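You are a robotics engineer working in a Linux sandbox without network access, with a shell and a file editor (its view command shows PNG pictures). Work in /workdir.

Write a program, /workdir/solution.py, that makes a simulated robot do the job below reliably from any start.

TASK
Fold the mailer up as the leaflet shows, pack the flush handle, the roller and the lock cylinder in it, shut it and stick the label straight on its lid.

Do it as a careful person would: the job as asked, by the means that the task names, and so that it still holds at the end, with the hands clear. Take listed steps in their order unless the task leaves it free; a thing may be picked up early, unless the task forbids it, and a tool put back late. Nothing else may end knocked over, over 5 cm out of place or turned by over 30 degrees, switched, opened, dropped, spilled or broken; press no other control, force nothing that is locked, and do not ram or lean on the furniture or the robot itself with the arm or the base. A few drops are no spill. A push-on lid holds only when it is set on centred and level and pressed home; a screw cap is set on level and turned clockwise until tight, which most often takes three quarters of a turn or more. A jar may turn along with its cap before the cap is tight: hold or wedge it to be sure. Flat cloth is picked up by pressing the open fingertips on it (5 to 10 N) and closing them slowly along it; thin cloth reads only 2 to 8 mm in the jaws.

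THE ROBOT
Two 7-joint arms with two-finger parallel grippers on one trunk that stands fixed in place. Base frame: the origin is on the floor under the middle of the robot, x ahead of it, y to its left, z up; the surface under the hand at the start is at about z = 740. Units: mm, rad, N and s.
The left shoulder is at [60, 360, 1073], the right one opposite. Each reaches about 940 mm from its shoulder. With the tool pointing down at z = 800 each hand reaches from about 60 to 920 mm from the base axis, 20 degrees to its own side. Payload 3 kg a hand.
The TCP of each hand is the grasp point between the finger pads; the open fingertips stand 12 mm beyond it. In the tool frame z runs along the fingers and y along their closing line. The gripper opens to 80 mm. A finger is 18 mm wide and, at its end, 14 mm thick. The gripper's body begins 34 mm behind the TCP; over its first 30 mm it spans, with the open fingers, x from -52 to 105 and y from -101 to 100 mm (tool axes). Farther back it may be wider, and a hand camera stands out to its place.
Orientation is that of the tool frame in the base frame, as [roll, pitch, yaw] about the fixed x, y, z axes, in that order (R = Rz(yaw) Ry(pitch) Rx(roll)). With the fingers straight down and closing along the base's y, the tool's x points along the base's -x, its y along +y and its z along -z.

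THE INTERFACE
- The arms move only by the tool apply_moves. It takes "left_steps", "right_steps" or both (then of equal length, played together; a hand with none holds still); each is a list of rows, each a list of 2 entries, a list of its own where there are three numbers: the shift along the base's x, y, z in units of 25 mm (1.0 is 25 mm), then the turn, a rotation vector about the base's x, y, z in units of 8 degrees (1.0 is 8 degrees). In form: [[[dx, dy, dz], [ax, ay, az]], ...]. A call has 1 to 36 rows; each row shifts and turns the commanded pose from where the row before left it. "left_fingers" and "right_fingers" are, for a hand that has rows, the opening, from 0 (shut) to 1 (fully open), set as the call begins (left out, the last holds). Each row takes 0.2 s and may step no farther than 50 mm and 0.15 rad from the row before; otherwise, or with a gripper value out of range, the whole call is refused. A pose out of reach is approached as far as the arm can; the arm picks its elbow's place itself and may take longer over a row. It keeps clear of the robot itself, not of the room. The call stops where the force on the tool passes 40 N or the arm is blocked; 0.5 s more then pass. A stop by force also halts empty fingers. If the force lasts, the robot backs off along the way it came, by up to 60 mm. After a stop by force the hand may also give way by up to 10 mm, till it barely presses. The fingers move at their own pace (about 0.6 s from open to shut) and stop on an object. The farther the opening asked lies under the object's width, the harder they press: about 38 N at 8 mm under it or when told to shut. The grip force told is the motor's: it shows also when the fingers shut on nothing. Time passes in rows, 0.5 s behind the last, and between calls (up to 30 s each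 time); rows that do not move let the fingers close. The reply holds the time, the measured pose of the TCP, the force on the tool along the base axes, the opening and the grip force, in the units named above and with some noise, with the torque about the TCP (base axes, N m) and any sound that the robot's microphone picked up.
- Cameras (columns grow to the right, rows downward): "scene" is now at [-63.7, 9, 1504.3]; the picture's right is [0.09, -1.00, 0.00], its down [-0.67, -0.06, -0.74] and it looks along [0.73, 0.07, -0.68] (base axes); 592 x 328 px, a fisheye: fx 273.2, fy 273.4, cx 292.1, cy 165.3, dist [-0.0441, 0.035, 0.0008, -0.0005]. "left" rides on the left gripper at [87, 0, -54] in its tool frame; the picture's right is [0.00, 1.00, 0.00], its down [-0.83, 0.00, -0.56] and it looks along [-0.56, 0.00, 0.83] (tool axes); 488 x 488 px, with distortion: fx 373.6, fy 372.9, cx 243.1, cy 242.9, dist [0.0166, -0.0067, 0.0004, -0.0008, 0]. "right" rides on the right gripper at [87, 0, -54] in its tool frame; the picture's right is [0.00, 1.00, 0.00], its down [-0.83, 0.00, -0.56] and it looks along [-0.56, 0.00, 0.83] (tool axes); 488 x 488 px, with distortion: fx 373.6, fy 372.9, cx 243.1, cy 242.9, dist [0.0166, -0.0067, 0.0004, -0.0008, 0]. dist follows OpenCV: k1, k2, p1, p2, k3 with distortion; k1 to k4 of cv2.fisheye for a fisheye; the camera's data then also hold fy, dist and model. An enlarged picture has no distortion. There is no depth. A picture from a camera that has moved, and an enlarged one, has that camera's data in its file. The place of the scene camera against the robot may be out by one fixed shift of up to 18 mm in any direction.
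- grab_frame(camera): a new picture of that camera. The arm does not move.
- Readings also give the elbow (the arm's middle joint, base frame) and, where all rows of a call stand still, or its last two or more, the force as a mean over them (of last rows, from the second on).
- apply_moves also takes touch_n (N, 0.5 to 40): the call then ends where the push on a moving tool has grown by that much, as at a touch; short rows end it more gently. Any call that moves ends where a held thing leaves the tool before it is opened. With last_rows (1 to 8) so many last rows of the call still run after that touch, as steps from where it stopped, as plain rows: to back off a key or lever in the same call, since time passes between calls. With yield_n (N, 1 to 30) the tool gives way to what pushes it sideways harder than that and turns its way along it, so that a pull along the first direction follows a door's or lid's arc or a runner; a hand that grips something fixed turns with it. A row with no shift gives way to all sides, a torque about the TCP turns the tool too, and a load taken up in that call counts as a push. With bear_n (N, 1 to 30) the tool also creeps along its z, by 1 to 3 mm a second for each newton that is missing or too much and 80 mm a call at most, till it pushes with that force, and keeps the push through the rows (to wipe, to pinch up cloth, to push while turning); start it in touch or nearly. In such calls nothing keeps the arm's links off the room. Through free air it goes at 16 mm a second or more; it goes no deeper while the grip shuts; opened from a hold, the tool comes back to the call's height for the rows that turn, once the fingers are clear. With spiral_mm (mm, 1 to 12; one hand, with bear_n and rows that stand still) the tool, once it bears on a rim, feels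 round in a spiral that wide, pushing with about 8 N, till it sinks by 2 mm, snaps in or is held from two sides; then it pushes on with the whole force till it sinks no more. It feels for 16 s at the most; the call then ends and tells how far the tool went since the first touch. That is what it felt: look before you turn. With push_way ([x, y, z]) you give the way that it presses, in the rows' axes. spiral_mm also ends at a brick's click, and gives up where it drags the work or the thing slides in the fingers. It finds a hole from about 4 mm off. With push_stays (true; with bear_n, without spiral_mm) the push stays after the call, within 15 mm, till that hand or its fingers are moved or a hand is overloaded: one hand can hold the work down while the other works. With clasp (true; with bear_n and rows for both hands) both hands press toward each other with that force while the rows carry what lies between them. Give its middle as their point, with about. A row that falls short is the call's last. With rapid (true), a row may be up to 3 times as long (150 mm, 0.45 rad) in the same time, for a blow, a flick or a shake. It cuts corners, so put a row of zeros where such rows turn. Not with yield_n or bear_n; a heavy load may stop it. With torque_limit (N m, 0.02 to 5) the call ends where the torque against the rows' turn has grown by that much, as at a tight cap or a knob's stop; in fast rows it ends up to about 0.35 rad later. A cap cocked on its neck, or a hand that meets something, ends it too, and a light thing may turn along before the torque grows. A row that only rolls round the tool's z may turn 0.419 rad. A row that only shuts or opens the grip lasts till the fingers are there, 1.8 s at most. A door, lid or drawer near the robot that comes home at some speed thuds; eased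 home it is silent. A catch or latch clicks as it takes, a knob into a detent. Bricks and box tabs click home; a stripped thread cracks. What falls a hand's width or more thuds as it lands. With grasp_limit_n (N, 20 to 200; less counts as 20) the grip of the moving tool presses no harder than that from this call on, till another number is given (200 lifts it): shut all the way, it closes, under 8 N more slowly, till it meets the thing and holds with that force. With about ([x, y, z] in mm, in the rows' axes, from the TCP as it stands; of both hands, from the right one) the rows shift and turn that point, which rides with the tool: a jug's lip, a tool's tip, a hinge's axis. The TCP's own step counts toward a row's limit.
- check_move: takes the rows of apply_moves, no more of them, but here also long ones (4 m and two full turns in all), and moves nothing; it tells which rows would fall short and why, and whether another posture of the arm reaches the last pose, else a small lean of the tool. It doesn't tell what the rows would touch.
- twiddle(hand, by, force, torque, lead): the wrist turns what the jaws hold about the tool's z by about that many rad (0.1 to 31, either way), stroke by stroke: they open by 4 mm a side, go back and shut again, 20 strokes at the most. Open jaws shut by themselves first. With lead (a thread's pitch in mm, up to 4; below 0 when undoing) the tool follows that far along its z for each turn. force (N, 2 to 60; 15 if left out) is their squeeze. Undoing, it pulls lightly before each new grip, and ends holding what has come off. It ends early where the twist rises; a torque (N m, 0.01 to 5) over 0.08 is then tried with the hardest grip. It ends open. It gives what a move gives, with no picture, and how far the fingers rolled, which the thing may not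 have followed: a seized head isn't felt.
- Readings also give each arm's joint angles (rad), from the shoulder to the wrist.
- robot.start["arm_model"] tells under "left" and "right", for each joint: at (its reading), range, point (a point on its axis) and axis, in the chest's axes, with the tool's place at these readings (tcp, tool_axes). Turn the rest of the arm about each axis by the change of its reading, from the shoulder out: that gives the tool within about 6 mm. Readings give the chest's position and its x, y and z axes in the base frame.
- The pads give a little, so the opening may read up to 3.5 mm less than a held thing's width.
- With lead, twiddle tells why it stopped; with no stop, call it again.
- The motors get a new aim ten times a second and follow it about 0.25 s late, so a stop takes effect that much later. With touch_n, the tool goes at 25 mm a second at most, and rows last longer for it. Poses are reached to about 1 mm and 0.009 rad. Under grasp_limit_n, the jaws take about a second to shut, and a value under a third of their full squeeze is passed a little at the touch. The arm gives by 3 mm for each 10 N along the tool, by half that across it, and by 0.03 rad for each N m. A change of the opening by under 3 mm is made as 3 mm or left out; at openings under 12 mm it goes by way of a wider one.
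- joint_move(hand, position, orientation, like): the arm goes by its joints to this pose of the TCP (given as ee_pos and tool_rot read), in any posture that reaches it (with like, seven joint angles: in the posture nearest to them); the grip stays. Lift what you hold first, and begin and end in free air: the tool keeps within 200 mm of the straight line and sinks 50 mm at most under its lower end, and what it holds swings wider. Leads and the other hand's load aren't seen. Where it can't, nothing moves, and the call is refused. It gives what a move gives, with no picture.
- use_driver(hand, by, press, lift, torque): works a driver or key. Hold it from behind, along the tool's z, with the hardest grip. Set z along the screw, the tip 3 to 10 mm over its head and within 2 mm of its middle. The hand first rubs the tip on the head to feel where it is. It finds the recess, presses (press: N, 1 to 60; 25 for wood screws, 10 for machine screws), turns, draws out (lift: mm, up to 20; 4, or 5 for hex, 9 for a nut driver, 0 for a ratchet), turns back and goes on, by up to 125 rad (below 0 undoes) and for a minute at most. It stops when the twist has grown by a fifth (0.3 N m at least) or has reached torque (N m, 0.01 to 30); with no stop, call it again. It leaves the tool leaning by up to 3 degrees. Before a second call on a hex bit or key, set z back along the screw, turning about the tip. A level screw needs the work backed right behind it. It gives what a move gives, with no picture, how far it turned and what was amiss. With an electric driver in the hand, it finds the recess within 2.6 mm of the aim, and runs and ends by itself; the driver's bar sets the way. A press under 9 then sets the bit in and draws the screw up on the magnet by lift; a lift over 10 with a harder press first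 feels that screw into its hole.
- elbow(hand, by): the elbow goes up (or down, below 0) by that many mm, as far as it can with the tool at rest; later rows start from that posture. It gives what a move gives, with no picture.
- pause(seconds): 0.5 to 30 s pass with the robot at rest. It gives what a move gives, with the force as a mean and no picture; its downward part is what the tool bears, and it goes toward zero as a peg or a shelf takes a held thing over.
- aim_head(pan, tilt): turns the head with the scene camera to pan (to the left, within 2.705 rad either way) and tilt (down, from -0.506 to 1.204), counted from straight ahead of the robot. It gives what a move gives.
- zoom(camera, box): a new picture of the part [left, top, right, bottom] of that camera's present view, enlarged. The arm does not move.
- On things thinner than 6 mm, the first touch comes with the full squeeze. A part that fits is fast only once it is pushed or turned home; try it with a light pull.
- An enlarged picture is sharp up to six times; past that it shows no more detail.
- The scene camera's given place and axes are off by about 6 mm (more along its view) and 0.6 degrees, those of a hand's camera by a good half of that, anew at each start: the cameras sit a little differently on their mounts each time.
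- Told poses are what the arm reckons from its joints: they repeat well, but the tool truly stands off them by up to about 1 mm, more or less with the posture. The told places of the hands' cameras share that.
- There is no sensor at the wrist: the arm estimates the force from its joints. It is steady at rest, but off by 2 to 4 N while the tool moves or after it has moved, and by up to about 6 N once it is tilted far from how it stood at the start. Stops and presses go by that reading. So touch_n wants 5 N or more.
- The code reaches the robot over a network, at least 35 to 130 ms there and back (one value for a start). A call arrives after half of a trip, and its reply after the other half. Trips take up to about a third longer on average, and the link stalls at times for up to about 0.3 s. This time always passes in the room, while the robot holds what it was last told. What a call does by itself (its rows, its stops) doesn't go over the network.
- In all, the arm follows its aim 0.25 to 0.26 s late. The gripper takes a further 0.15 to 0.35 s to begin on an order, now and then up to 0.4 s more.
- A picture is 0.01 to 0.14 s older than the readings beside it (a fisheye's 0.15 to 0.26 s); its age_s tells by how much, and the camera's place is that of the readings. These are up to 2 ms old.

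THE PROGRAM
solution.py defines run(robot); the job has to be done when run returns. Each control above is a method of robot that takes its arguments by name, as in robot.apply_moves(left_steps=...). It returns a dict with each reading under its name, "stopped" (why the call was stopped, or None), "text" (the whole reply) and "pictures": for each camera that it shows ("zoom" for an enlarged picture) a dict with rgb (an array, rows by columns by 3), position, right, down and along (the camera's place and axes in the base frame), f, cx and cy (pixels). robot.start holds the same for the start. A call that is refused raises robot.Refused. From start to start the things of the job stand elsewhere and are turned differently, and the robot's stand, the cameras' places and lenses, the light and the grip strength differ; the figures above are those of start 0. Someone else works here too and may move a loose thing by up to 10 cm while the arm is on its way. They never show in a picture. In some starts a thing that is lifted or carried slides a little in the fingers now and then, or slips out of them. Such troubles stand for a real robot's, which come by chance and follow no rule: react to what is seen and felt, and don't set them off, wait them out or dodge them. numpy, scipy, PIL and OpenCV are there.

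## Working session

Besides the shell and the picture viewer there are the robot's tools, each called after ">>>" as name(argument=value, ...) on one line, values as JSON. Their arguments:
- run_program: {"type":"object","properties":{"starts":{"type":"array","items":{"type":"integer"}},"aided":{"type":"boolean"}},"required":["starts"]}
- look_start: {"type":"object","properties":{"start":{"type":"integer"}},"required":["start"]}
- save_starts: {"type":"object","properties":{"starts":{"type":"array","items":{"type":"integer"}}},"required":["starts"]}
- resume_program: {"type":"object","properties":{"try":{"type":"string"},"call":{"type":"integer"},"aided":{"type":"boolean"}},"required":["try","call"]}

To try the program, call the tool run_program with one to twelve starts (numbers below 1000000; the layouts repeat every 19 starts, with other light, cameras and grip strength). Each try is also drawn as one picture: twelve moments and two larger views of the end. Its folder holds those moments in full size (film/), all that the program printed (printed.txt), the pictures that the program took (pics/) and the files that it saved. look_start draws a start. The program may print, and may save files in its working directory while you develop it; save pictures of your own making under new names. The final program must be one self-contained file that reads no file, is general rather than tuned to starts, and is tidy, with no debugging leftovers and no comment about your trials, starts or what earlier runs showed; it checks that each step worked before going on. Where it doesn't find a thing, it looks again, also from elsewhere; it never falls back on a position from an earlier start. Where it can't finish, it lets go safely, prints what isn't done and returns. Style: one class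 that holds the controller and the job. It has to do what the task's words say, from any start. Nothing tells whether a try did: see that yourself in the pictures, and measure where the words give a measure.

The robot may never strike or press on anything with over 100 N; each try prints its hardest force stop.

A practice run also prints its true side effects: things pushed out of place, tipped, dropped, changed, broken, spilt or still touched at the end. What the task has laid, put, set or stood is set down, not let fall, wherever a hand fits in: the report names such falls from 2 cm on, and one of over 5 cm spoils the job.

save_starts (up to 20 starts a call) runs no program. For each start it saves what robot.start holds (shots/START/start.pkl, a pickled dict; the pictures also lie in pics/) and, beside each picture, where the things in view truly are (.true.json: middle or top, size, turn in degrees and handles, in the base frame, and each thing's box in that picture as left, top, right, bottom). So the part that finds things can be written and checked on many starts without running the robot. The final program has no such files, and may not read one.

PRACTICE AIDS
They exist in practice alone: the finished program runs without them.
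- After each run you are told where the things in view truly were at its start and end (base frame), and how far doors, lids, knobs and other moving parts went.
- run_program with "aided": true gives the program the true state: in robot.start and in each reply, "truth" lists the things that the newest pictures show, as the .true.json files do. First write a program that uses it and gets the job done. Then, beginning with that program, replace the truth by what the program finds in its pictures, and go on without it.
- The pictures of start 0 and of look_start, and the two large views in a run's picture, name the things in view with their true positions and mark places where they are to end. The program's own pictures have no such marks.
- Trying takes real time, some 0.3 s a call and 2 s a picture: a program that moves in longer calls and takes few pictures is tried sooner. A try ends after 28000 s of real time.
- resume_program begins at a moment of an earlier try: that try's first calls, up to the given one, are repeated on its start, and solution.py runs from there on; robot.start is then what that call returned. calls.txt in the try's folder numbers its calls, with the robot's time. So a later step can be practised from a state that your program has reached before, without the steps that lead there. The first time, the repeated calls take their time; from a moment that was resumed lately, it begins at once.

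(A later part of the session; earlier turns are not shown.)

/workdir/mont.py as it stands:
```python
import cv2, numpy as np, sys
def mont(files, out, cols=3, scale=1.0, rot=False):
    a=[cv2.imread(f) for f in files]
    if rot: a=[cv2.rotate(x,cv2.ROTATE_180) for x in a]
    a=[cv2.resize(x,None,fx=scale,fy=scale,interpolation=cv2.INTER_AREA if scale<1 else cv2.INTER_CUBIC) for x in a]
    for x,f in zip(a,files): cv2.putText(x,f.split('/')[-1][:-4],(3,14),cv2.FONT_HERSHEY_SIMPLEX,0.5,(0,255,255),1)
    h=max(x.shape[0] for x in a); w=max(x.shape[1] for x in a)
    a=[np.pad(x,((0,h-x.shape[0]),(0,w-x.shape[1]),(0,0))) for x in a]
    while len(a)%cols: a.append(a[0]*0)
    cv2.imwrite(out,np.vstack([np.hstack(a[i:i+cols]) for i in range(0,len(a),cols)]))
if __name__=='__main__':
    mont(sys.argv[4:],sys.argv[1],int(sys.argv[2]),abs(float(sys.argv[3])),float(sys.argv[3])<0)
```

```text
truly, at the start (base frame, mm): mailer middle [536.0, -101.0, 741.0], turned -111.0 degrees; flush handle middle [775.0, 126.0, 748.0], turned -120.0 degrees; mailer inside top [540.0, -102.0, 743.0], turned -111.0 degrees; roller middle [463.0, 246.0, 748.0], turned -132.0 degrees; lock cylinder middle [570.0, 289.0, 747.0], turned -53.0 degrees; label middle [576.0, -399.0, 815.0], turned -109.0 degrees; mailer right back ear middle [569.0, -252.0, 741.0], turned to 0.0 degrees (shut 90.0, open 0.0); mailer right outer wall middle [487.0, -230.0, 741.0], turned to -0.0 degrees (shut 90.0, open 0.0); mailer right wall top middle [476.0, -260.0, 741.0], turned to 0.0 degrees (shut 90.0, open 0.0); mailer right inner wall middle [464.0, -291.0, 741.0], turned to 0.0 degrees (shut 90.0, open 0.0); mailer right lid wing middle [654.0, -272.0, 741.0], turned to 0.0 degrees (shut 90.0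, open 0.0); label feeder middle [611.0, -411.0, 777.0], turned -109.0 degrees; mailer back wall middle [617.0, -131.0, 741.0], turned to -0.0 degrees (shut 90.0, open 0.0); mailer right front ear middle [411.0, -192.0, 741.0], turned to -0.0 degrees (shut 90.0, open 0.0); mailer lid middle [696.0, -161.0, 741.0], turned to -0.0 degrees (shut 90.0, open 0.0); mailer front wall middle [456.0, -70.0, 741.0], turned to 0.0 degrees (shut 90.0, open 0.0)
truly, at the end (base frame, mm): mailer middle [453.0, -33.0, 741.0], turned -91.0 degrees; label middle [454.0, -55.0, 800.0], turned -91.0 degrees; label feeder middle [611.0, -411.0, 777.0], turned -109.0 degrees; folded blue work t-shirt middle [608.0, 580.0, 769.0], turned -89.0 degrees; louvre slat middle [491.0, -645.0, 764.0], turned -90.0 degrees; louvre slat middle [461.0, -645.0, 764.0], turned -90.0 degrees; louvre slat middle [521.0, -645.0, 764.0], turned -90.0 degrees; louvre slat middle [431.0, -645.0, 764.0], turned -90.0 degrees; louvre slat middle [551.0, -645.0, 764.0], turned -90.0 degrees; folded blue work t-shirt middle [603.0, 582.0, 749.0], turned -91.0 degrees; louvre slat middle [581.0, -645.0, 764.0], turned -90.0 degrees; louvre slat middle [611.0, -645.0, 764.0], turned -90.0 degrees; mailer right wall top middle [450.0, -138.0, 801.0], turned to 85.1 degrees (shut 90.0, open 0.0); mailer right outer wall middle [450.0, -141.0, 771.0], turned to 89.5 degrees (shut 90.0, open 0.0); white keeper strip middle [671.0, -640.0, 746.0], turned -1.0 degrees; mailer right inner wall middle [450.0, -134.0, 772.0], turned to 94.2 degrees (shut 90.0, open 0.0)
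truly, parts that move: mailer right back ear turns from 90 (shut) to 0 (open) degrees: 0 at the start, 0 to 144.9 on the way, 89.5 at the end; mailer right outer wall turns from 90 (shut) to 0 (open) degrees: -0 at the start, -7.2 to 90.4 on the way, 89.5 at the end; mailer right wall top turns from 90 (shut) to 0 (open) degrees: 0 at the start, -1.2 to 87.8 on the way, 85.1 at the end; mailer right inner wall turns from 90 (shut) to 0 (open) degrees: 0 at the start, 0 to 154.3 on the way, 94.2 at the end; mailer right lid wing turns from 90 (shut) to 0 (open) degrees: 0 at the start, 0 to 151.4 on the way, 90 at the end; mailer back wall turns from 90 (shut) to 0 (open) degrees: -0 at the start, -0 to 91.3 on the way, 90.9 at the end; mailer right front ear turns from 90 (shut) to 0 (open) degrees: -0 at the start, -13 to 138.2 on the way, 89.5 at the end; mailer lid turns from 90 (shut) to 0 (open) degrees: -0 at the start, -89.4 to 91.5 on the way, 91.5 at the end

start 7600: the program ran to its end; ended at 1253 s after 598 calls; force stops 2, the hardest at 40 N; side effects: none; picture: runs/116_start7600/film.png
truly, at the start (base frame, mm): mailer middle [426.0, -71.0, 741.0], turned -112.0 degrees; flush handle middle [552.0, 188.0, 748.0], turned 176.0 degrees; mailer inside top [429.0, -72.0, 743.0], turned -112.0 degrees; roller middle [304.0, 232.0, 748.0], turned -121.0 degrees; lock cylinder middle [402.0, 248.0, 747.0], turned -85.0 degrees; label middle [359.0, -407.0, 815.0], turned -96.0 degrees; mailer right lid wing middle [541.0, -244.0, 741.0], turned to 0.0 degrees (shut 90.0, open 0.0); mailer left inner wall middle [500.0, 118.0, 741.0], turned to 0.0 degrees (shut 90.0, open 0.0); mailer left wall top middle [488.0, 88.0, 741.0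], turned to 0.0 degrees (shut 90.0, open 0.0); mailer tuck flap middle [659.0, -163.0, 741.0], turned to -0.0 degrees (shut 90.0, open 0.0); mailer right back ear middle [457.0, -223.0, 741.0], turned to 0.0 degrees (shut 90.0, open 0.0); label feeder middle [397.0, -411.0, 777.0], turned -96.0 degrees; mailer lid middle [584.0, -134.0, 741.0], turned to -0.0 degrees (shut 90.0, open 0.0); mailer left outer wall middle [476.0, 57.0, 741.0], turned to 0.0 degrees (shut 90.0, open 0.0); mailer left back ear middle [552.0, 19.0, 741.0], turned to 0.0 degrees (shut 90.0, open 0.0); mailer left front ear middle [394.0, 81.0, 741.0], turned to -0.0 degrees (shut 90.0, open 0.0)
truly, at the end (base frame, mm): mailer middle [412.0, -35.0, 741.0], turned -93.0 degrees; label middle [412.0, -55.0, 800.0], turned -94.0 degrees; label feeder middle [397.0, -411.0, 777.0], turned -96.0 degrees; folded blue work t-shirt middle [458.0, 580.0, 769.0], turned -89.0 degrees; folded blue work t-shirt middle [453.0, 582.0, 749.0], turned -91.0 degrees; louvre slat middle [461.0, -645.0, 764.0], turned -90.0 degrees; louvre slat middle [431.0, -645.0, 764.0], turned -90.0 degrees; louvre slat middle [401.0, -645.0, 764.0], turned -90.0 degrees; white keeper strip middle [521.0, -640.0, 746.0], turned -1.0 degrees; louvre slat middle [371.0, -645.0, 764.0], turned -90.0 degrees; white keeper strip middle [573.0, -640.0, 746.0], turned 1.0 degrees; louvre slat middle [341.0, -645.0, 764.0], turned -90.0 degrees; louvre slat middle [311.0, -645.0, 764.0], turned -90.0 degrees; mailer right wall top middle [406.0, -140.0, 801.0], turned to 85.1 degrees (shut 90.0, open 0.0); louvre slat middle [281.0, -645.0, 764.0], turned -90.0 degrees; mailer right outer wall middle [405.0, -143.0, 771.0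], turned to 89.5 degrees (shut 90.0, open 0.0)
truly, parts that move: mailer right lid wing turns from 90 (shut) to 0 (open) degrees: 0 at the start, 0 to 151.2 on the way, 89.9 at the end; mailer left inner wall turns from 90 (shut) to 0 (open) degrees: 0 at the start, 0 to 154.3 on the way, 91.4 at the end; mailer left wall top turns from 90 (shut) to 0 (open) degrees: 0 at the start, 0 to 89.9 on the way, 87.8 at the end; mailer tuck flap turns from 90 (shut) to 0 (open) degrees: -0 at the start, -1.3 to 114 on the way, 88.1 at the end; mailer right back ear turns from 90 (shut) to 0 (open) degrees: 0 at the start, 0 to 146.3 on the way, 89.5 at the end; mailer lid turns from 90 (shut) to 0 (open) degrees: -0 at the start, -89.1 to 91.5 on the way, 91.5 at the end; mailer left outer wall turns from 90 (shut) to 0 (open) degrees: 0 at the start, -0.4 to 90.5 on the way, 89.5 at the end; mailer left back ear turns from 90 (shut) to 0 (open) degrees: 0 at the start, 0 to 146.2 on the way, 89.5 at the end
Trouble in creasing the right inner wall: not folded far enough: right inner

start 7601: the program ran to its end; ended at 1147 s after 553 calls; force stops 2, the hardest at 40 N; side effects: none; picture: runs/116_start7601/film.png
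truly, at the start (base frame, mm): mailer middle [396.0, -66.0, 741.0], turned -52.0 degrees; flush handle middle [277.0, 243.0, 748.0], turned 56.0 degrees; mailer inside top [399.0, -64.0, 743.0], turned -52.0 degrees; roller middle [629.0, 297.0, 748.0], turned -55.0 degrees; lock cylinder middle [359.0, 152.0, 747.0], turned -101.0 degrees; label middle [480.0, -371.0, 815.0], turned -82.0 degrees; label feeder middle [518.0, -366.0, 777.0], turned -82.0 degrees; mailer tuck flap middle [595.0, 87.0, 741.0], turned to -0.0 degrees (shut 90.0, open 0.0); leaflet middle [783.0, 31.0, 873.0], turned -90.0 degrees; mailer right inner wall middle [520.0, -227.0, 741.0], turned to 0.0 degrees (shut 90.0, open 0.0); mailer right wall top middle [501.0, -202.0, 741.0], turned to 0.0 degrees (shut 90.0, open 0.0); mailer right outer wall middle [480.0, -176.0, 741.0], turned to -0.0 degrees (shut 90.0, open 0.0); mailer left lid wing middle [459.0, 132.0, 741.0], turned to 0.0 degrees (shut 90.0, open 0.0); mailer right back ear middle [542.0, -117.0, 741.0], turned to 0.0 degrees (shut 90.0, open 0.0); mailer right front ear middle [408.0, -221.0, 741.0], turned to -0.0 degrees (shut 90.0, open 0.0); mailer lid middle [531.0, 38.0, 741.0], turned to -0.0 degrees (shut 90.0, open 0.0)
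truly, at the end (base frame, mm): mailer middle [399.0, 8.0, 741.0], turned -96.0 degrees; label middle [398.0, -12.0, 800.0], turned -96.0 degrees; label feeder middle [518.0, -366.0, 777.0], turned -82.0 degrees; folded blue work t-shirt middle [458.0, 580.0, 769.0], turned -89.0 degrees; folded blue work t-shirt middle [453.0, 582.0, 749.0], turned -91.0 degrees; louvre slat middle [461.0, -645.0, 764.0], turned -90.0 degrees; louvre slat middle [431.0, -645.0, 764.0], turned -90.0 degrees; louvre slat middle [401.0, -645.0, 764.0], turned -90.0 degrees; white keeper strip middle [521.0, -640.0, 746.0], turned -1.0 degrees; louvre slat middle [371.0, -645.0, 764.0], turned -90.0 degrees; white keeper strip middle [573.0, -640.0, 746.0], turned 1.0 degrees; mailer left wall top middle [410.0, 113.0, 801.0], turned to 87.7 degrees (shut 90.0, open 0.0); louvre slat middle [341.0, -645.0, 764.0], turned -90.0 degrees; mailer right wall top middle [388.0, -97.0, 801.0], turned to 86.2 degrees (shut 90.0, open 0.0); mailer left outer wall middle [410.0, 116.0, 771.0], turned to 89.5 degrees (shut 90.0, open 0.0); louvre slat middle [311.0, -645.0, 764.0], turned -90.0 degrees
truly, parts that move: mailer tuck flap turns from 90 (shut) to 0 (open) degrees: -0 at the start, -0.2 to 113.7 on the way, 88.1 at the end; mailer right inner wall turns from 90 (shut) to 0 (open) degrees: 0 at the start, 0 to 154.3 on the way, 93.1 at the end; mailer right wall top turns from 90 (shut) to 0 (open) degrees: 0 at the start, 0 to 88.5 on the way, 86.2 at the end; mailer right outer wall turns from 90 (shut) to 0 (open) degrees: -0 at the start, -1.3 to 90.5 on the way, 89.5 at the end; mailer left lid wing turns from 90 (shut) to 0 (open) degrees: 0 at the start, -7.8 to 152.1 on the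 way, 90.3 at the end; mailer right back ear turns from 90 (shut) to 0 (open) degrees: 0 at the start, 0 to 146.8 on the way, 89.5 at the end; mailer right front ear turns from 90 (shut) to 0 (open) degrees: -0 at the start, -96.9 to 137.7 on the way, 89.5 at the end; mailer lid turns from 90 (shut) to 0 (open) degrees: -0 at the start, -89.2 to 91.5 on the way, 91.5 at the end

start 7602: the program ran to its end; ended at 1158 s after 570 calls; force stops 0; side effects: none; picture: runs/116_start7602/film.png
truly, at the start (base frame, mm): mailer middle [442.0, -182.0, 741.0], turned -80.0 degrees; flush handle middle [578.0, 88.0, 748.0], turned -88.0 degrees; mailer inside top [445.0, -181.0, 743.0], turned -80.0 degrees; roller middle [395.0, 200.0, 748.0], turned -30.0 degrees; lock cylinder middle [509.0, 224.0, 747.0], turned -69.0 degrees; label middle [644.0, -455.0, 815.0], turned -88.0 degrees; mailer right lid wing middle [630.0, -270.0, 741.0], turned to 0.0 degrees (shut 90.0, open 0.0); mailer right back ear middle [547.0, -296.0, 741.0], turned to 0.0 degrees (shut 90.0, open 0.0); mailer left inner wall middle [407.0, 18.0, 741.0], turned to 0.0 degrees (shut 90.0, open 0.0); mailer left back ear middle [503.0, -40.0, 741.0], turned to 0.0 degrees (shut 90.0, open 0.0); label feeder middle [682.0, -454.0, 777.0], turned -88.0 degrees; mailer left wall top middle [413.0, -14.0, 741.0], turned to 0.0 degrees (shut 90.0, open 0.0); mailer lid middle [610.0, -153.0, 741.0], turned to -0.0 degrees (shut 90.0, open 0.0); mailer back wall middle [526.0, -168.0, 741.0], turned to -0.0 degrees (shut 90.0, open 0.0); mailer left lid wing middle [590.0, -36.0, 741.0], turned to 0.0 degrees (shut 90.0, open 0.0); mailer right outer wall middle [465.0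, -318.0, 741.0], turned to 0.0 degrees (shut 90.0, open 0.0)
truly, at the end (base frame, mm): mailer middle [467.0, -37.0, 741.0], turned -96.0 degrees; label middle [463.0, -57.0, 800.0], turned -96.0 degrees; folded blue work t-shirt middle [558.0, 480.0, 769.0], turned -89.0 degrees; folded blue work t-shirt middle [553.0, 482.0, 749.0], turned -91.0 degrees; label feeder middle [681.0, -454.0, 777.0], turned -88.0 degrees; mailer right wall top middle [456.0, -142.0, 801.0], turned to 85.2 degrees (shut 90.0, open 0.0); mailer right outer wall middle [456.0, -145.0, 771.0], turned to 89.5 degrees (shut 90.0, open 0.0); mailer right inner wall middle [456.0, -138.0, 772.0], turned to 94.1 degrees (shut 90.0, open 0.0); mailer right lid wing middle [458.0, -134.0, 776.0], turned to 89.0 degrees (shut 90.0, open 0.0); mailer right front ear middle [424.0, -139.0, 770.0], turned to 89.5 degrees (shut 90.0, open 0.0); louvre slat middle [471.0, -745.0, 764.0], turned -90.0 degrees; louvre slat middle [501.0, -745.0, 764.0], turned -90.0 degrees; mailer left wall top middle [477.0, 67.0, 801.0], turned to 87.1 degrees (shut 90.0, open 0.0); louvre slat middle [441.0, -745.0, 764.0], turned -90.0 degrees; louvre slat middle [531.0, -745.0, 764.0], turned -90.0 degrees; louvre slat middle [411.0, -745.0, 764.0], turned -90.0 degrees
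truly, parts that move: mailer right lid wing turns from 90 (shut) to 0 (open) degrees: 0 at the start, 0 to 149.6 on the way, 89 at the end; mailer right back ear turns from 90 (shut) to 0 (open) degrees: 0 at the start, 0 to 146.5 on the way, 89.5 at the end; mailer left inner wall turns from 90 (shut) to 0 (open) degrees: 0 at the start, 0 to 154.3 on the way, 92.2 at the end; mailer left back ear turns from 90 (shut) to 0 (open) degrees: 0 at the start, 0 to 146 on the way, 89.5 at the end; mailer left wall top turns from 90 (shut) to 0 (open) degrees: 0 at the start, 0 to 89.2 on the way, 87.1 at the end; mailer lid turns from 90 (shut) to 0 (open) degrees: -0 at the start, -89.3 to 91.5 on the way, 91.5 at the end; mailer back wall turns from 90 (shut) to 0 (open) degrees: -0 at the start, -0.1 to 91.3 on the way, 90.9 at the end; mailer left lid wing turns from 90 (shut) to 0 (open) degrees: 0 at the start, -7 to 150.8 on the way, 89.1 at the end
Trouble in finding the blank: a hand fell short of its way

start 7603: the program ran to its end; ended at 1194 s after 587 calls; force stops 0; side effects: none; picture: runs/116_start7603/film.png
truly, at the start (base frame, mm): mailer middle [476.0, -72.0, 741.0], turned 133.0 degrees; flush handle middle [442.0, 304.0, 748.0], turned -145.0 degrees; mailer inside top [473.0, -75.0, 743.0], turned 133.0 degrees; roller middle [336.0, 264.0, 748.0], turned 96.0 degrees; lock cylinder middle [551.0, 307.0, 747.0], turned -66.0 degrees; label middle [354.0, -407.0, 815.0], turned -86.0 degrees; mailer left inner wall middle [614.0, -221.0, 741.0], turned to 0.0 degrees (shut 90.0, open 0.0); mailer left wall top middle [592.0, -198.0, 741.0], turned to 0.0 degrees (shut 90.0, open 0.0); mailer left back ear middle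 [502.0, -225.0, 741.0], turned to 0.0 degrees (shut 90.0, open 0.0); mailer left outer wall middle [570.0, -174.0, 741.0], turned to -0.0 degrees (shut 90.0, open 0.0); mailer left lid wing middle [431.0, -276.0, 741.0], turned to 0.0 degrees (shut 90.0, open 0.0); mailer left front ear middle [626.0, -110.0, 741.0], turned to -0.0 degrees (shut 90.0, open 0.0); label feeder middle [392.0, -405.0, 777.0], turned -86.0 degrees; mailer back wall middle [413.0, -131.0, 741.0], turned to -0.0 degrees (shut 90.0, open 0.0); mailer lid middle [351.0, -188.0, 741.0], turned to -0.0 degrees (shut 90.0, open 0.0); mailer right front ear middle [450.0, 81.0, 741.0], turned to -0.0 degrees (shut 90.0, open 0.0)
truly, at the end (base frame, mm): mailer middle [459.0, -14.0, 741.0], turned -99.0 degrees; label middle [456.0, -35.0, 800.0], turned -100.0 degrees; label feeder middle [392.0, -405.0, 777.0], turned -86.0 degrees; folded blue work t-shirt middle [508.0, 580.0, 769.0], turned -89.0 degrees; folded blue work t-shirt middle [503.0, 582.0, 749.0], turned -91.0 degrees; louvre slat middle [481.0, -645.0, 764.0], turned -90.0 degrees; louvre slat middle [451.0, -645.0, 764.0], turned -90.0 degrees; louvre slat middle [511.0, -645.0, 764.0], turned -90.0 degrees; louvre slat middle [421.0, -645.0, 764.0], turned -90.0 degrees; louvre slat middle [391.0, -645.0, 764.0], turned -90.0 degrees; white keeper strip middle [571.0, -640.0, 746.0], turned -1.0 degrees; louvre slat middle [361.0, -645.0, 764.0], turned -90.0 degrees; louvre slat middle [331.0, -645.0, 764.0], turned -90.0 degrees; mailer right wall top middle [443.0, -118.0, 801.0], turned to 85.1 degrees (shut 90.0, open 0.0); white keeper strip middle [623.0, -640.0, 746.0], turned 1.0 degrees; mailer left wall top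 middle [476.0, 90.0, 801.0], turned to 87.0 degrees (shut 90.0, open 0.0)
truly, parts that move: mailer left inner wall turns from 90 (shut) to 0 (open) degrees: 0 at the start, 0 to 154.3 on the way, 92.3 at the end; mailer left wall top turns from 90 (shut) to 0 (open) degrees: 0 at the start, 0 to 89.2 on the way, 87 at the end; mailer left back ear turns from 90 (shut) to 0 (open) degrees: 0 at the start, 0 to 146.5 on the way, 89.5 at the end; mailer left outer wall turns from 90 (shut) to 0 (open) degrees: -0 at the start, -0.5 to 90.5 on the way, 89.5 at the end; mailer left lid wing turns from 90 (shut) to 0 (open) degrees: 0 at the start, -7.5 to 152 on the way, 90.4 at the end; mailer left front ear turns from 90 (shut) to 0 (open) degrees: -0 at the start, -96.6 to 138.1 on the way, 89.5 at the end; mailer back wall turns from 90 (shut) to 0 (open) degrees: -0 at the start, -0 to 91.3 on the way, 90.9 at the end; mailer lid turns from 90 (shut) to 0 (open) degrees: -0 at the start, -90.2 to 91.5 on the way, 91.5 at the end

start 7605: the program ran to its end; ended at 1208 s after 591 calls; force stops 1, the hardest at 40 N; side effects: none; picture: runs/116_start7605/film.png
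truly, at the start (base frame, mm): mailer middle [345.0, -52.0, 741.0], turned -109.0 degrees; flush handle middle [593.0, 179.0, 748.0], turned -5.0 degrees; mailer inside top [349.0, -54.0, 743.0], turned -109.0 degrees; roller middle [427.0, 229.0, 748.0], turned -27.0 degrees; lock cylinder middle [317.0, 222.0, 747.0], turned -117.0 degrees; label middle [473.0, -422.0, 815.0], turned -61.0 degrees; mailer left inner wall middle [412.0, 139.0, 741.0], turned to 0.0 degrees (shut 90.0, open 0.0); mailer left wall top middle [401.0, 109.0, 741.0], turned to 0.0 degrees (shut 90.0, open 0.0); mailer left back ear middle [468.0, 42.0, 741.0], turned to 0.0 degrees (shut 90.0, open 0.0); mailer tuck flap middle [583.0, -135.0, 741.0], turned to -0.0 degrees (shut 90.0, open 0.0); mailer right lid wing middle [468.0, -221.0, 741.0], turned to 0.0 degrees (shut 90.0, open 0.0); mailer left outer wall middle [390.0, 78.0, 741.0], turned to 0.0 degrees (shut 90.0, open 0.0); mailer left lid wing middle [546.0, 3.0, 741.0], turned to 0.0 degrees (shut 90.0, open 0.0); mailer lid middle [506.0, -108.0, 741.0], turned to -0.0 degrees (shut 90.0, open 0.0); label feeder middle [506.0, -404.0, 777.0], turned -61.0 degrees; leaflet middle [832.0, 63.0, 873.0], turned -87.0 degrees
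truly, at the end (base frame, mm): mailer middle [441.0, -14.0, 741.0], turned -95.0 degrees; label middle [439.0, -33.0, 800.0], turned -96.0 degrees; label feeder middle [506.0, -404.0, 777.0], turned -61.0 degrees; folded blue work t-shirt middle [458.0, 580.0, 769.0], turned -89.0 degrees; folded blue work t-shirt middle [453.0, 582.0, 749.0], turned -91.0 degrees; louvre slat middle [461.0, -645.0, 764.0], turned -90.0 degrees; louvre slat middle [431.0, -645.0, 764.0], turned -90.0 degrees; louvre slat middle [401.0, -645.0, 764.0], turned -90.0 degrees; white keeper strip middle [521.0, -640.0, 746.0], turned -1.0 degrees; louvre slat middle [371.0, -645.0, 764.0], turned -90.0 degrees; white keeper strip middle [573.0, -640.0, 746.0], turned 1.0 degrees; louvre slat middle [341.0, -645.0, 764.0], turned -90.0 degrees; mailer right wall top middle [430.0, -119.0, 801.0], turned to 84.6 degrees (shut 90.0, open 0.0); mailer left wall top middle [451.0, 91.0, 801.0], turned to 86.9 degrees (shut 90.0, open 0.0); louvre slat middle [311.0, -645.0, 764.0], turned -90.0 degrees; mailer right outer wall middle [430.0, -122.0, 771.0], turned to 89.6 degrees (shut 90.0, open 0.0)
truly, parts that move: mailer left inner wall turns from 90 (shut) to 0 (open) degrees: 0 at the start, 0 to 154.3 on the way, 92.3 at the end; mailer left wall top turns from 90 (shut) to 0 (open) degrees: 0 at the start, -0.9 to 88.9 on the way, 86.9 at the end; mailer left back ear turns from 90 (shut) to 0 (open) degrees: 0 at the start, 0 to 144.9 on the way, 89.5 at the end; mailer tuck flap turns from 90 (shut) to 0 (open) degrees: -0 at the start, -0.7 to 114.1 on the way, 88.1 at the end; mailer right lid wing turns from 90 (shut) to 0 (open) degrees: 0 at the start, 0 to 150.2 on the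 way, 89 at the end; mailer left outer wall turns from 90 (shut) to 0 (open) degrees: 0 at the start, -0.6 to 90.5 on the way, 89.5 at the end; mailer left lid wing turns from 90 (shut) to 0 (open) degrees: 0 at the start, -6.6 to 149.7 on the way, 89 at the end; mailer lid turns from 90 (shut) to 0 (open) degrees: -0 at the start, -89.5 to 91.5 on the way, 91.5 at the end
Trouble in folding the right back ear: stopped in row 4 (right hand): the force on the tool passed its limit at 40 N (the readings are from after the stop); the commanded pose is now the measured one
```

```bash
cd /workdir && cat g2.py; ls runs/116_start7604 runs/116_start7604/film; ls runs/116_start7604/pics | tail -40 | tr '\n' ' '; for d in runs/116_*; do echo "$d: $(cat $d/printed.txt | cut -c1-150)"; done; grep -h -i "40 N\|stopp" runs/116_*/calls.txt | head
```

```text
from t import *
from mont import mont
F=[]
for run in sys.argv[1:]:
  for s in seen(run):
    if 'lay_label' in s['where']:
        T=s['truth'].get('label'); o,v=restore(s); print(run,s['view']['n'],s['file'],T and (o.to_work((vec(*T['centre']),ACROSS))[0],T['tilt'],T['yaw']), o.to_work(o.measured('right'))[0], (o.to_work(o.measured('right'))[1].apply([0,0,1])).round(2)); F.append(s['file'])
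  F.append(seen(run)[-1]['file'])
mont(F[:6],'v.png',3,0.8)
runs/116_start7604:
calls.txt
film
film.png
pics
printed.txt
solution.py

runs/116_start7604/film:
00_0s.png
01_33s.png
02_70s.png
03_117s.png
04_176s.png
05_258s.png
06_408s.png
07_570s.png
08_740s.png
09_876s.png
10_1028s.png
11_1146s.png
509_left.json 509_left.png 511_left.json 511_left.png 517_zoom.json 517_zoom.png 525_left.json 525_left.png 527_zoom.json 527_zoom.png 530_zoom.json 530_zoom.png 546_left.json 546_left.png 548_zoom.json 548_zoom.png 552_zoom.json 552_zoom.png 564_left.json 564_left.png 566_zoom.json 566_zoom.png 567_zoom.json 567_zoom.png 568_zoom.json 568_zoom.png 572_right.json 572_right.png 593_zoom.json 593_zoom.png 601_zoom.json 601_zoom.png 602_zoom.json 602_zoom.png 603_zoom.json 603_zoom.png 607_zoom.json 607_zoom.png 625_zoom.json 625_zoom.png runs/116_start7600: Trouble in creasing the right inner wall: not folded far enough: right inner
runs/116_start7601: 
runs/116_start7602: Trouble in finding the blank: a hand fell short of its way
runs/116_start7603: 
runs/116_start7604: 
runs/116_start7605: Trouble in folding the right back ear: stopped in row 4 (right hand): the force on the tool passed its limit at 40 N (the readings are from after the 
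runs/116_start7606: 
runs/116_start7608: Trouble in creasing the right inner wall: not folded far enough: right inner
runs/116_start7610: 
runs/116_start7611: 
runs/116_start7613: 
runs/116_start7615: 
```

View /workdir/runs/116_start7600/film.png

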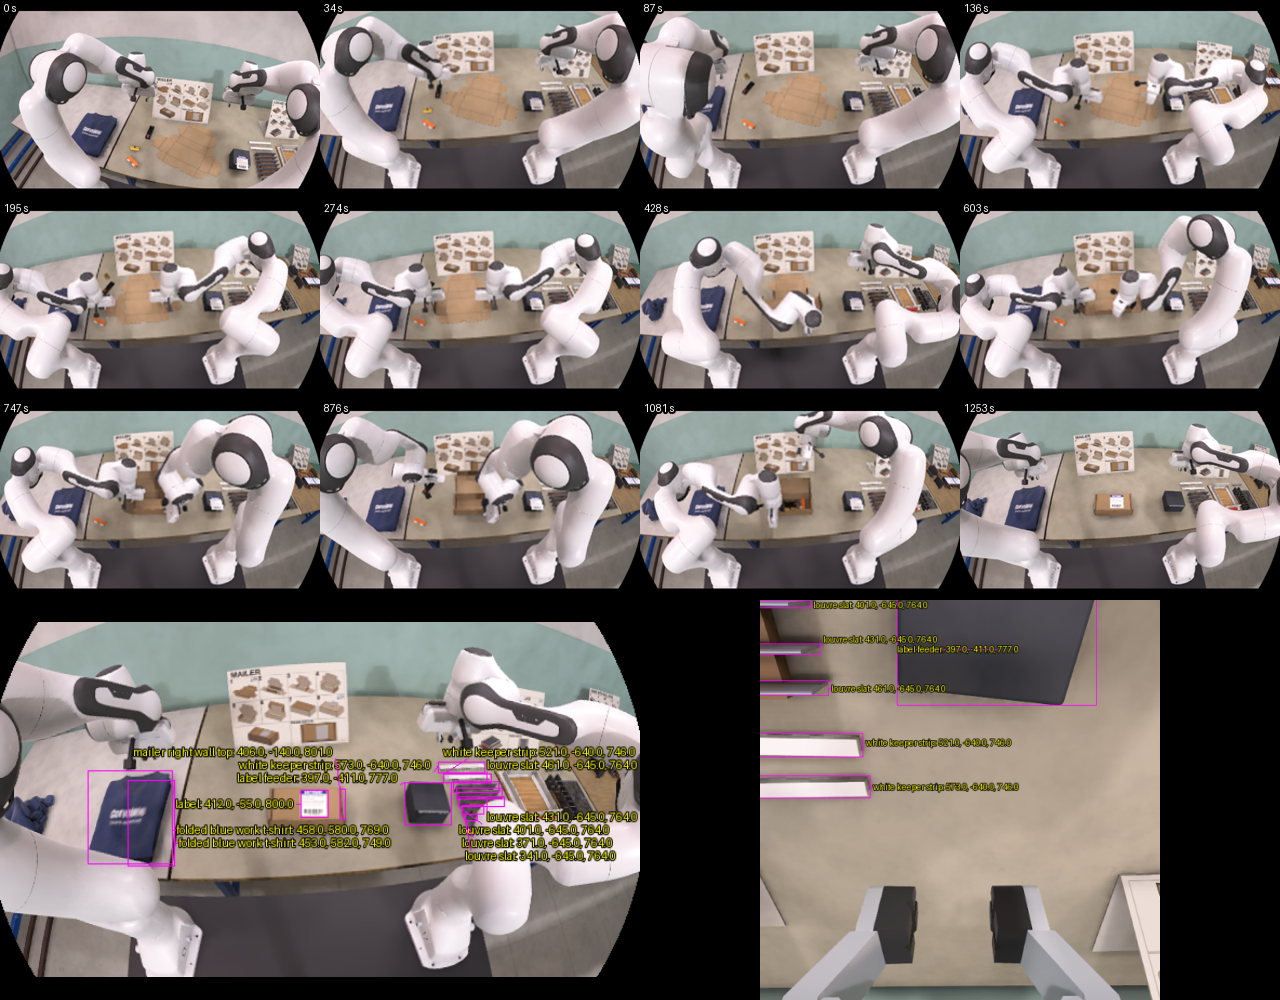

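```bash
cd /workdir && cat > g3.py <<'E'
import sys,glob,cv2,numpy as np
run=sys.argv[1]; A=[];B=[]
for d in sorted(glob.glob(f'runs/{run}_start*')):
    P=sorted(glob.glob(d+'/pics/*.png'),key=lambda f:int(f.split('/')[-1].split('_')[0]))
    L=[f for f in P if f.endswith('left.png')]; Z=[f for f in P if f.endswith('zoom.png')]
    for f,o,sz in ((L[-3],A,(330,330)),(Z[-1],B,(330,250))):
        im=cv2.resize(cv2.imread(f),sz,interpolation=cv2.INTER_AREA)
        cv2.putText(im,d.split('start')[1],(4,18),0,0.6,(0,255,255),2); o.append(im)
for o,n in ((A,'va.png'),(B,'vb.png')):
    while len(o)%4: o.append(o[0]*0)
    cv2.imwrite(n,np.vstack([np.hstack(o[i:i+4]) for i in range(0,len(o),4)]))
E
python3 g3.py 116; head -5 runs/116_start7600/calls.txt
```

```text
1 1.3 s aim_head
2 3.9 s apply_moves
3 4.0 s grab_frame
4 4.5 s check_move
5 7.9 s apply_moves
```

View /workdir/va.png

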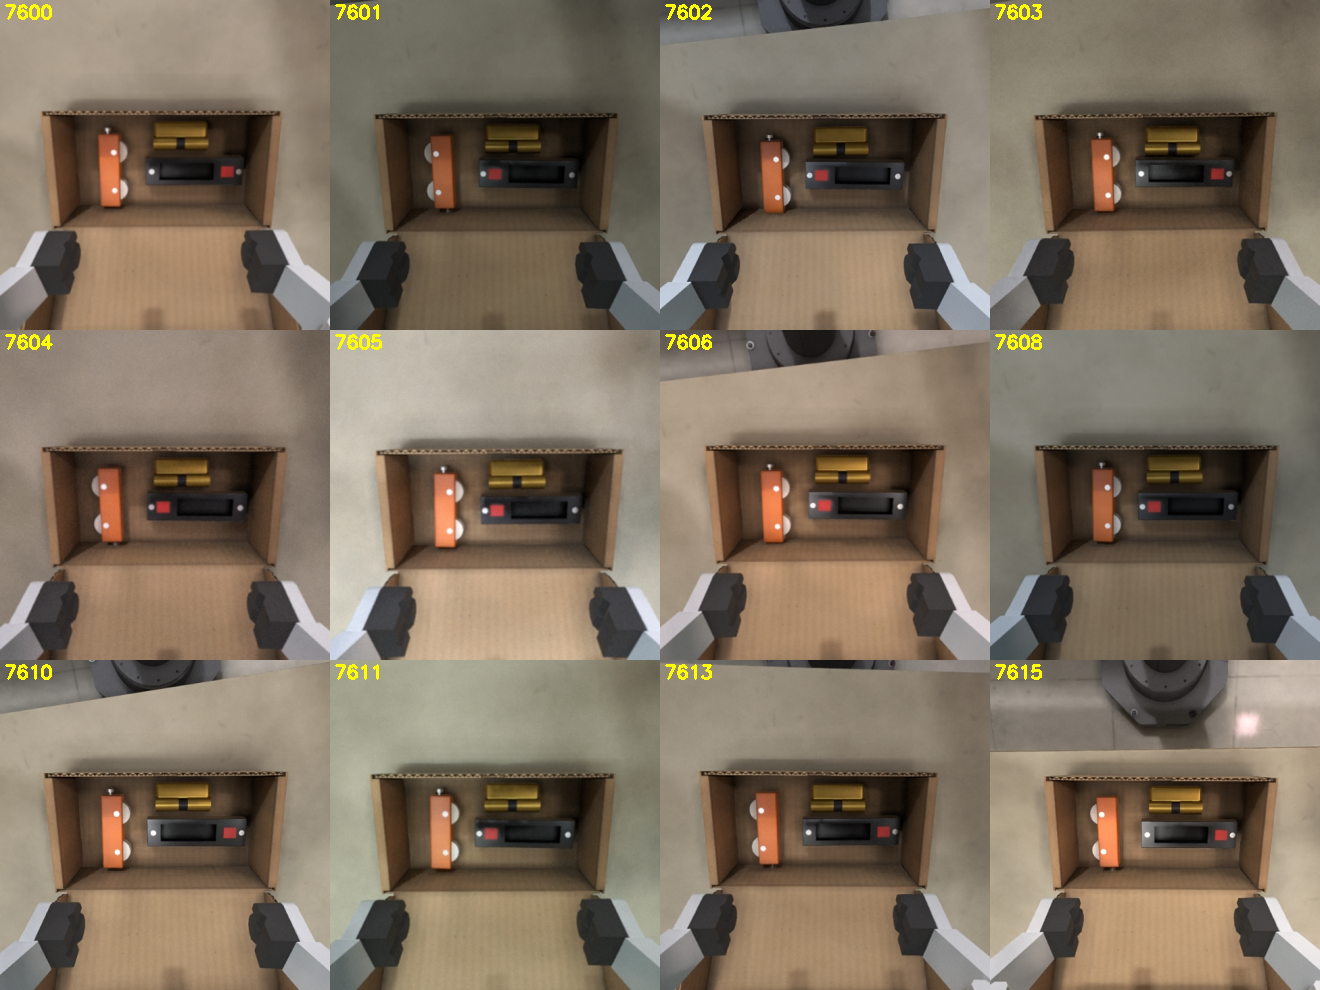

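View /workdir/vb.png

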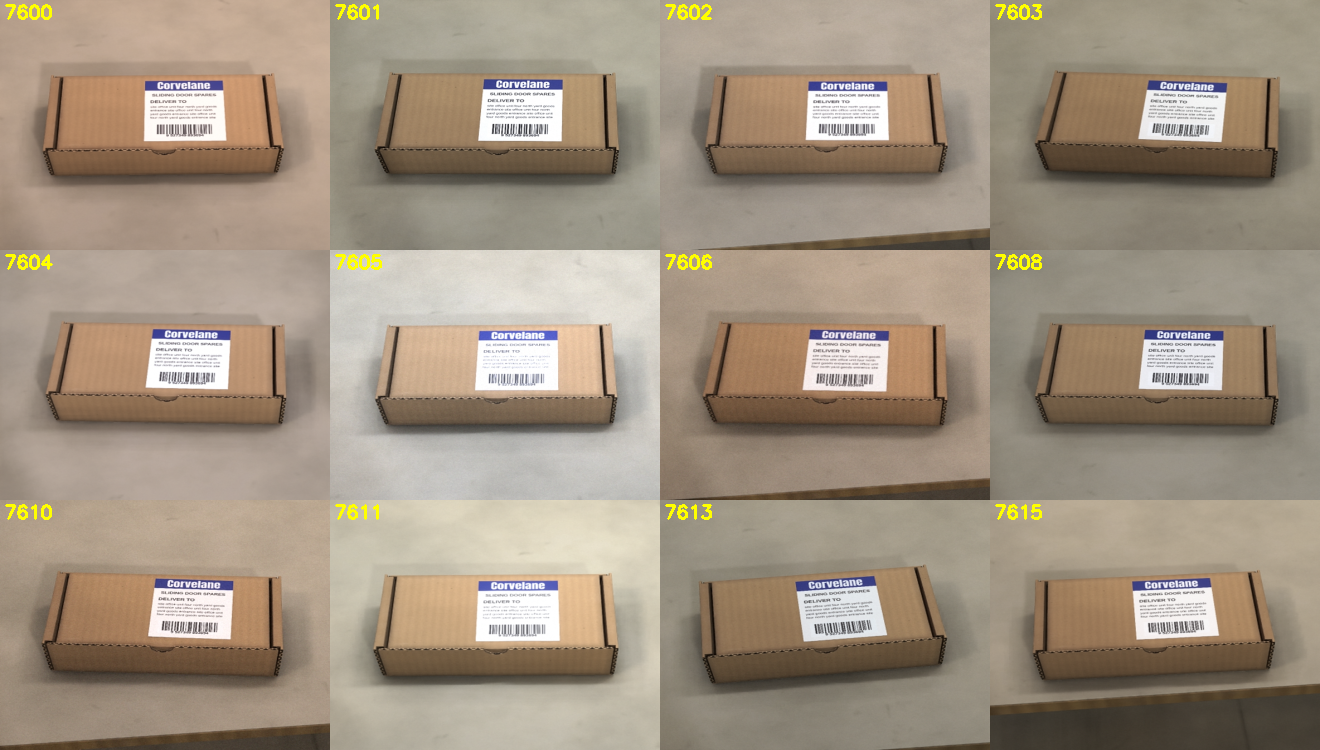

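>>> run_program(starts=[7607,7609,7612,7614,7616,7617,7618,48213,135791,402677,666013,918274], aided=false)

```text
start 7607: the program ran to its end; ended at 1144 s after 555 calls; force stops 0; side effects: none; picture: runs/117_start7607/film.png
truly, at the start (base frame, mm): mailer middle [569.0, 109.0, 741.0], turned 162.0 degrees; flush handle middle [752.0, 292.0, 748.0], turned -169.0 degrees; mailer inside top [568.0, 105.0, 743.0], turned 162.0 degrees; roller middle [483.0, 333.0, 748.0], turned -113.0 degrees; lock cylinder middle [568.0, 284.0, 747.0], turned -60.0 degrees; label middle [602.0, -318.0, 815.0], turned -97.0 degrees; mailer tuck flap middle [490.0, -129.0, 741.0], turned to -0.0 degrees (shut 90.0, open 0.0); mailer lid middle [516.0, -53.0, 741.0], turned to -0.0 degrees (shut 90.0, open 0.0); mailer left lid wing middle [628.0, -91.0, 741.0], turned to 0.0 degrees (shut 90.0, open 0.0); mailer back wall middle [542.0, 27.0, 741.0], turned to -0.0 degrees (shut 90.0, open 0.0); mailer left back ear middle [666.0, -12.0, 741.0], turned to 0.0 degrees (shut 90.0, open 0.0); label feeder middle [640.0, -323.0, 777.0], turned -97.0 degrees; mailer right lid wing middle [403.0, -16.0, 741.0], turned to 0.0 degrees (shut 90.0, open 0.0); mailer right back ear middle [419.0, 70.0, 741.0], turned to 0.0 degrees (shut 90.0, open 0.0); mailer left outer wall middle [700.0, 66.0, 741.0], turned to -0.0 degrees (shut 90.0, open 0.0); mailer right front ear middle [472.0, 230.0, 741.0], turned to -0.0 degrees (shut 90.0, open 0.0)
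truly, at the end (base frame, mm): mailer middle [464.0, 63.0, 741.0], turned -93.0 degrees; label middle [465.0, 43.0, 800.0], turned -93.0 degrees; label feeder middle [640.0, -323.0, 777.0], turned -97.0 degrees; louvre slat middle [491.0, -595.0, 764.0], turned -90.0 degrees; louvre slat middle [461.0, -595.0, 764.0], turned -90.0 degrees; folded blue work t-shirt middle [608.0, 630.0, 769.0], turned -89.0 degrees; louvre slat middle [521.0, -595.0, 764.0], turned -90.0 degrees; louvre slat middle [431.0, -595.0, 764.0], turned -90.0 degrees; louvre slat middle [551.0, -595.0, 764.0], turned -90.0 degrees; folded blue work t-shirt middle [603.0, 632.0, 749.0], turned -91.0 degrees; louvre slat middle [581.0, -595.0, 764.0], turned -90.0 degrees; louvre slat middle [611.0, -595.0, 764.0], turned -90.0 degrees; mailer left wall top middle [470.0, 169.0, 801.0], turned to 87.7 degrees (shut 90.0, open 0.0); white keeper strip middle [671.0, -590.0, 746.0], turned -1.0 degrees; mailer left outer wall middle [470.0, 172.0, 771.0], turned to 89.5 degrees (shut 90.0, open 0.0); mailer left front ear middle [438.0, 170.0, 770.0], turned to 89.5 degrees (shut 90.0, open 0.0)
truly, parts that move: mailer tuck flap turns from 90 (shut) to 0 (open) degrees: -0 at the start, -1.5 to 114.2 on the way, 88.1 at the end; mailer lid turns from 90 (shut) to 0 (open) degrees: -0 at the start, -89.8 to 91.5 on the way, 91.5 at the end; mailer left lid wing turns from 90 (shut) to 0 (open) degrees: 0 at the start, -7.2 to 151.4 on the way, 90.1 at the end; mailer back wall turns from 90 (shut) to 0 (open) degrees: -0 at the start, -0.4 to 91.3 on the way, 90.9 at the end; mailer left back ear turns from 90 (shut) to 0 (open) degrees: 0 at the start, 0 to 144.8 on the way, 89.5 at the end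; mailer right lid wing turns from 90 (shut) to 0 (open) degrees: 0 at the start, 0 to 149.8 on the way, 89 at the end; mailer right back ear turns from 90 (shut) to 0 (open) degrees: 0 at the start, 0 to 147 on the way, 89.5 at the end; mailer left outer wall turns from 90 (shut) to 0 (open) degrees: -0 at the start, -8.8 to 90.5 on the way, 89.5 at the end

start 7609: the program ran to its end; ended at 1236 s after 585 calls; force stops 0; side effects: none; picture: runs/117_start7609/film.png
truly, at the start (base frame, mm): mailer middle [395.0, -151.0, 741.0], turned -77.0 degrees; flush handle middle [588.0, 89.0, 748.0], turned 38.0 degrees; mailer inside top [399.0, -150.0, 743.0], turned -77.0 degrees; roller middle [361.0, 120.0, 748.0], turned 20.0 degrees; lock cylinder middle [462.0, 160.0, 747.0], turned -110.0 degrees; label middle [399.0, -534.0, 815.0], turned -117.0 degrees; mailer right back ear middle [506.0, -258.0, 741.0], turned to 0.0 degrees (shut 90.0, open 0.0); mailer right lid wing middle [588.0, -228.0, 741.0], turned to 0.0 degrees (shut 90.0, open 0.0); mailer right inner wall middle [440.0, -349.0, 741.0], turned to 0.0 degrees (shut 90.0, open 0.0); mailer right wall top middle [433.0, -317.0, 741.0], turned to 0.0 degrees (shut 90.0, open 0.0); mailer right outer wall middle [426.0, -285.0, 741.0], turned to -0.0 degrees (shut 90.0, open 0.0); mailer left lid wing middle [535.0, 3.0, 741.0], turned to 0.0 degrees (shut 90.0, open 0.0); leaflet middle [806.0, -213.0, 873.0], turned -87.0 degrees; mailer tuck flap middle [640.0, -94.0, 741.0], turned to -0.0 degrees (shut 90.0, open 0.0); mailer back wall middle [479.0, -131.0, 741.0], turned to -0.0 degrees (shut 90.0, open 0.0); mailer lid middle [561.0, -113.0, 741.0], turned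 to -0.0 degrees (shut 90.0, open 0.0)
truly, at the end (base frame, mm): mailer middle [418.0, -73.0, 741.0], turned -92.0 degrees; label middle [419.0, -89.0, 800.0], turned -92.0 degrees; folded blue work t-shirt middle [458.0, 430.0, 769.0], turned -89.0 degrees; label feeder middle [433.0, -551.0, 777.0], turned -117.0 degrees; folded blue work t-shirt middle [453.0, 432.0, 749.0], turned -91.0 degrees; mailer right wall top middle [414.0, -178.0, 801.0], turned to 84.5 degrees (shut 90.0, open 0.0); mailer right outer wall middle [414.0, -182.0, 771.0], turned to 89.6 degrees (shut 90.0, open 0.0); mailer right inner wall middle [414.0, -174.0, 772.0], turned to 94.8 degrees (shut 90.0, open 0.0); mailer right lid wing middle [415.0, -170.0, 776.0], turned to 89.0 degrees (shut 90.0, open 0.0); mailer right front ear middle [382.0, -177.0, 770.0], turned to 89.5 degrees (shut 90.0, open 0.0); louvre slat middle [461.0, -795.0, 764.0], turned -90.0 degrees; louvre slat middle [431.0, -795.0, 764.0], turned -90.0 degrees; white keeper strip middle [521.0, -790.0, 746.0], turned -1.0 degrees; louvre slat middle [401.0, -795.0, 764.0], turned -90.0 degrees; louvre slat middle [371.0, -795.0, 764.0], turned -90.0 degrees; white keeper strip middle [573.0, -790.0, 746.0], turned 1.0 degrees
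truly, parts that move: mailer right back ear turns from 90 (shut) to 0 (open) degrees: 0 at the start, 0 to 147.1 on the way, 89.5 at the end; mailer right lid wing turns from 90 (shut) to 0 (open) degrees: 0 at the start, 0 to 149.3 on the way, 89 at the end; mailer right inner wall turns from 90 (shut) to 0 (open) degrees: 0 at the start, 0 to 154.3 on the way, 94.8 at the end; mailer right wall top turns from 90 (shut) to 0 (open) degrees: 0 at the start, -1.5 to 87.3 on the way, 84.5 at the end; mailer right outer wall turns from 90 (shut) to 0 (open) degrees: -0 at the start, -6.1 to 90.5 on the way, 89.6 at the end; mailer left lid wing turns from 90 (shut) to 0 (open) degrees: 0 at the start, -9.3 to 152.6 on the way, 90.7 at the end; mailer tuck flap turns from 90 (shut) to 0 (open) degrees: -0 at the start, -0.9 to 115.3 on the way, 88.1 at the end; mailer back wall turns from 90 (shut) to 0 (open) degrees: -0 at the start, -0.1 to 91.3 on the way, 90.9 at the end
Trouble in creasing the right inner wall: not folded far enough: right inner

start 7612: the program ran to its end; ended at 1162 s after 574 calls; force stops 0; side effects: none; picture: runs/117_start7612/film.png
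truly, at the start (base frame, mm): mailer middle [455.0, 38.0, 741.0], turned 170.0 degrees; flush handle middle [520.0, 229.0, 748.0], turned 95.0 degrees; mailer inside top [454.0, 34.0, 743.0], turned 170.0 degrees; roller middle [632.0, 227.0, 748.0], turned -18.0 degrees; lock cylinder middle [430.0, 285.0, 747.0], turned -82.0 degrees; label middle [429.0, -385.0, 815.0], turned -90.0 degrees; mailer left lid wing middle [542.0, -151.0, 741.0], turned to 0.0 degrees (shut 90.0, open 0.0); mailer lid middle [426.0, -130.0, 741.0], turned to -0.0 degrees (shut 90.0, open 0.0); mailer tuck flap middle [412.0, -210.0, 741.0], turned to -0.0 degrees (shut 90.0, open 0.0); mailer left back ear middle [568.0, -68.0, 741.0], turned to 0.0 degrees (shut 90.0, open 0.0); label feeder middle [467.0, -385.0, 777.0], turned -90.0 degrees; mailer back wall middle [440.0, -47.0, 741.0], turned to -0.0 degrees (shut 90.0, open 0.0); mailer front wall middle [470.0, 122.0, 741.0], turned to 0.0 degrees (shut 90.0, open 0.0); mailer left outer wall middle [591.0, 14.0, 741.0], turned to -0.0 degrees (shut 90.0, open 0.0); folded blue work t-shirt middle [458.0, 580.0, 769.0], turned -89.0 degrees; mailer left wall top middle [623.0, 8.0, 741.0], turned to 0.0 degrees (shut 90.0, open 0.0)
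truly, at the end (base frame, mm): mailer middle [430.0, -6.0, 741.0], turned -97.0 degrees; label middle [430.0, -25.0, 800.0], turned -98.0 degrees; label feeder middle [467.0, -385.0, 777.0], turned -90.0 degrees; folded blue work t-shirt middle [458.0, 580.0, 769.0], turned -89.0 degrees; folded blue work t-shirt middle [453.0, 582.0, 749.0], turned -91.0 degrees; louvre slat middle [461.0, -645.0, 764.0], turned -90.0 degrees; louvre slat middle [431.0, -645.0, 764.0], turned -90.0 degrees; louvre slat middle [401.0, -645.0, 764.0], turned -90.0 degrees; white keeper strip middle [521.0, -640.0, 746.0], turned -1.0 degrees; louvre slat middle [371.0, -645.0, 764.0], turned -90.0 degrees; white keeper strip middle [573.0, -640.0, 746.0], turned 1.0 degrees; louvre slat middle [341.0, -645.0, 764.0], turned -90.0 degrees; mailer right wall top middle [416.0, -110.0, 801.0], turned to 85.8 degrees (shut 90.0, open 0.0); mailer left wall top middle [444.0, 99.0, 801.0], turned to 86.7 degrees (shut 90.0, open 0.0); louvre slat middle [311.0, -645.0, 764.0], turned -90.0 degrees; mailer right outer wall middle [416.0, -113.0, 771.0], turned to 89.5 degrees (shut 90.0, open 0.0)
truly, parts that move: mailer left lid wing turns from 90 (shut) to 0 (open) degrees: 0 at the start, -7.7 to 150.5 on the way, 89.3 at the end; mailer lid turns from 90 (shut) to 0 (open) degrees: -0 at the start, -89.7 to 91.5 on the way, 91.5 at the end; mailer tuck flap turns from 90 (shut) to 0 (open) degrees: -0 at the start, -0.4 to 115.6 on the way, 88.1 at the end; mailer left back ear turns from 90 (shut) to 0 (open) degrees: 0 at the start, 0 to 145 on the way, 89.5 at the end; mailer back wall turns from 90 (shut) to 0 (open) degrees: -0 at the start, -0.1 to 91.3 on the way, 90.9 at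 the end; mailer front wall turns from 90 (shut) to 0 (open) degrees: 0 at the start, 0 to 141.9 on the way, 89.5 at the end; mailer left outer wall turns from 90 (shut) to 0 (open) degrees: -0 at the start, -0.6 to 90.6 on the way, 89.5 at the end; mailer left wall top turns from 90 (shut) to 0 (open) degrees: 0 at the start, 0 to 89.2 on the way, 86.7 at the end

start 7614: the program ran to its end; ended at 503 s after 265 calls; force stops 0; side effects: sp box front is still touched; picture: runs/117_start7614/film.png
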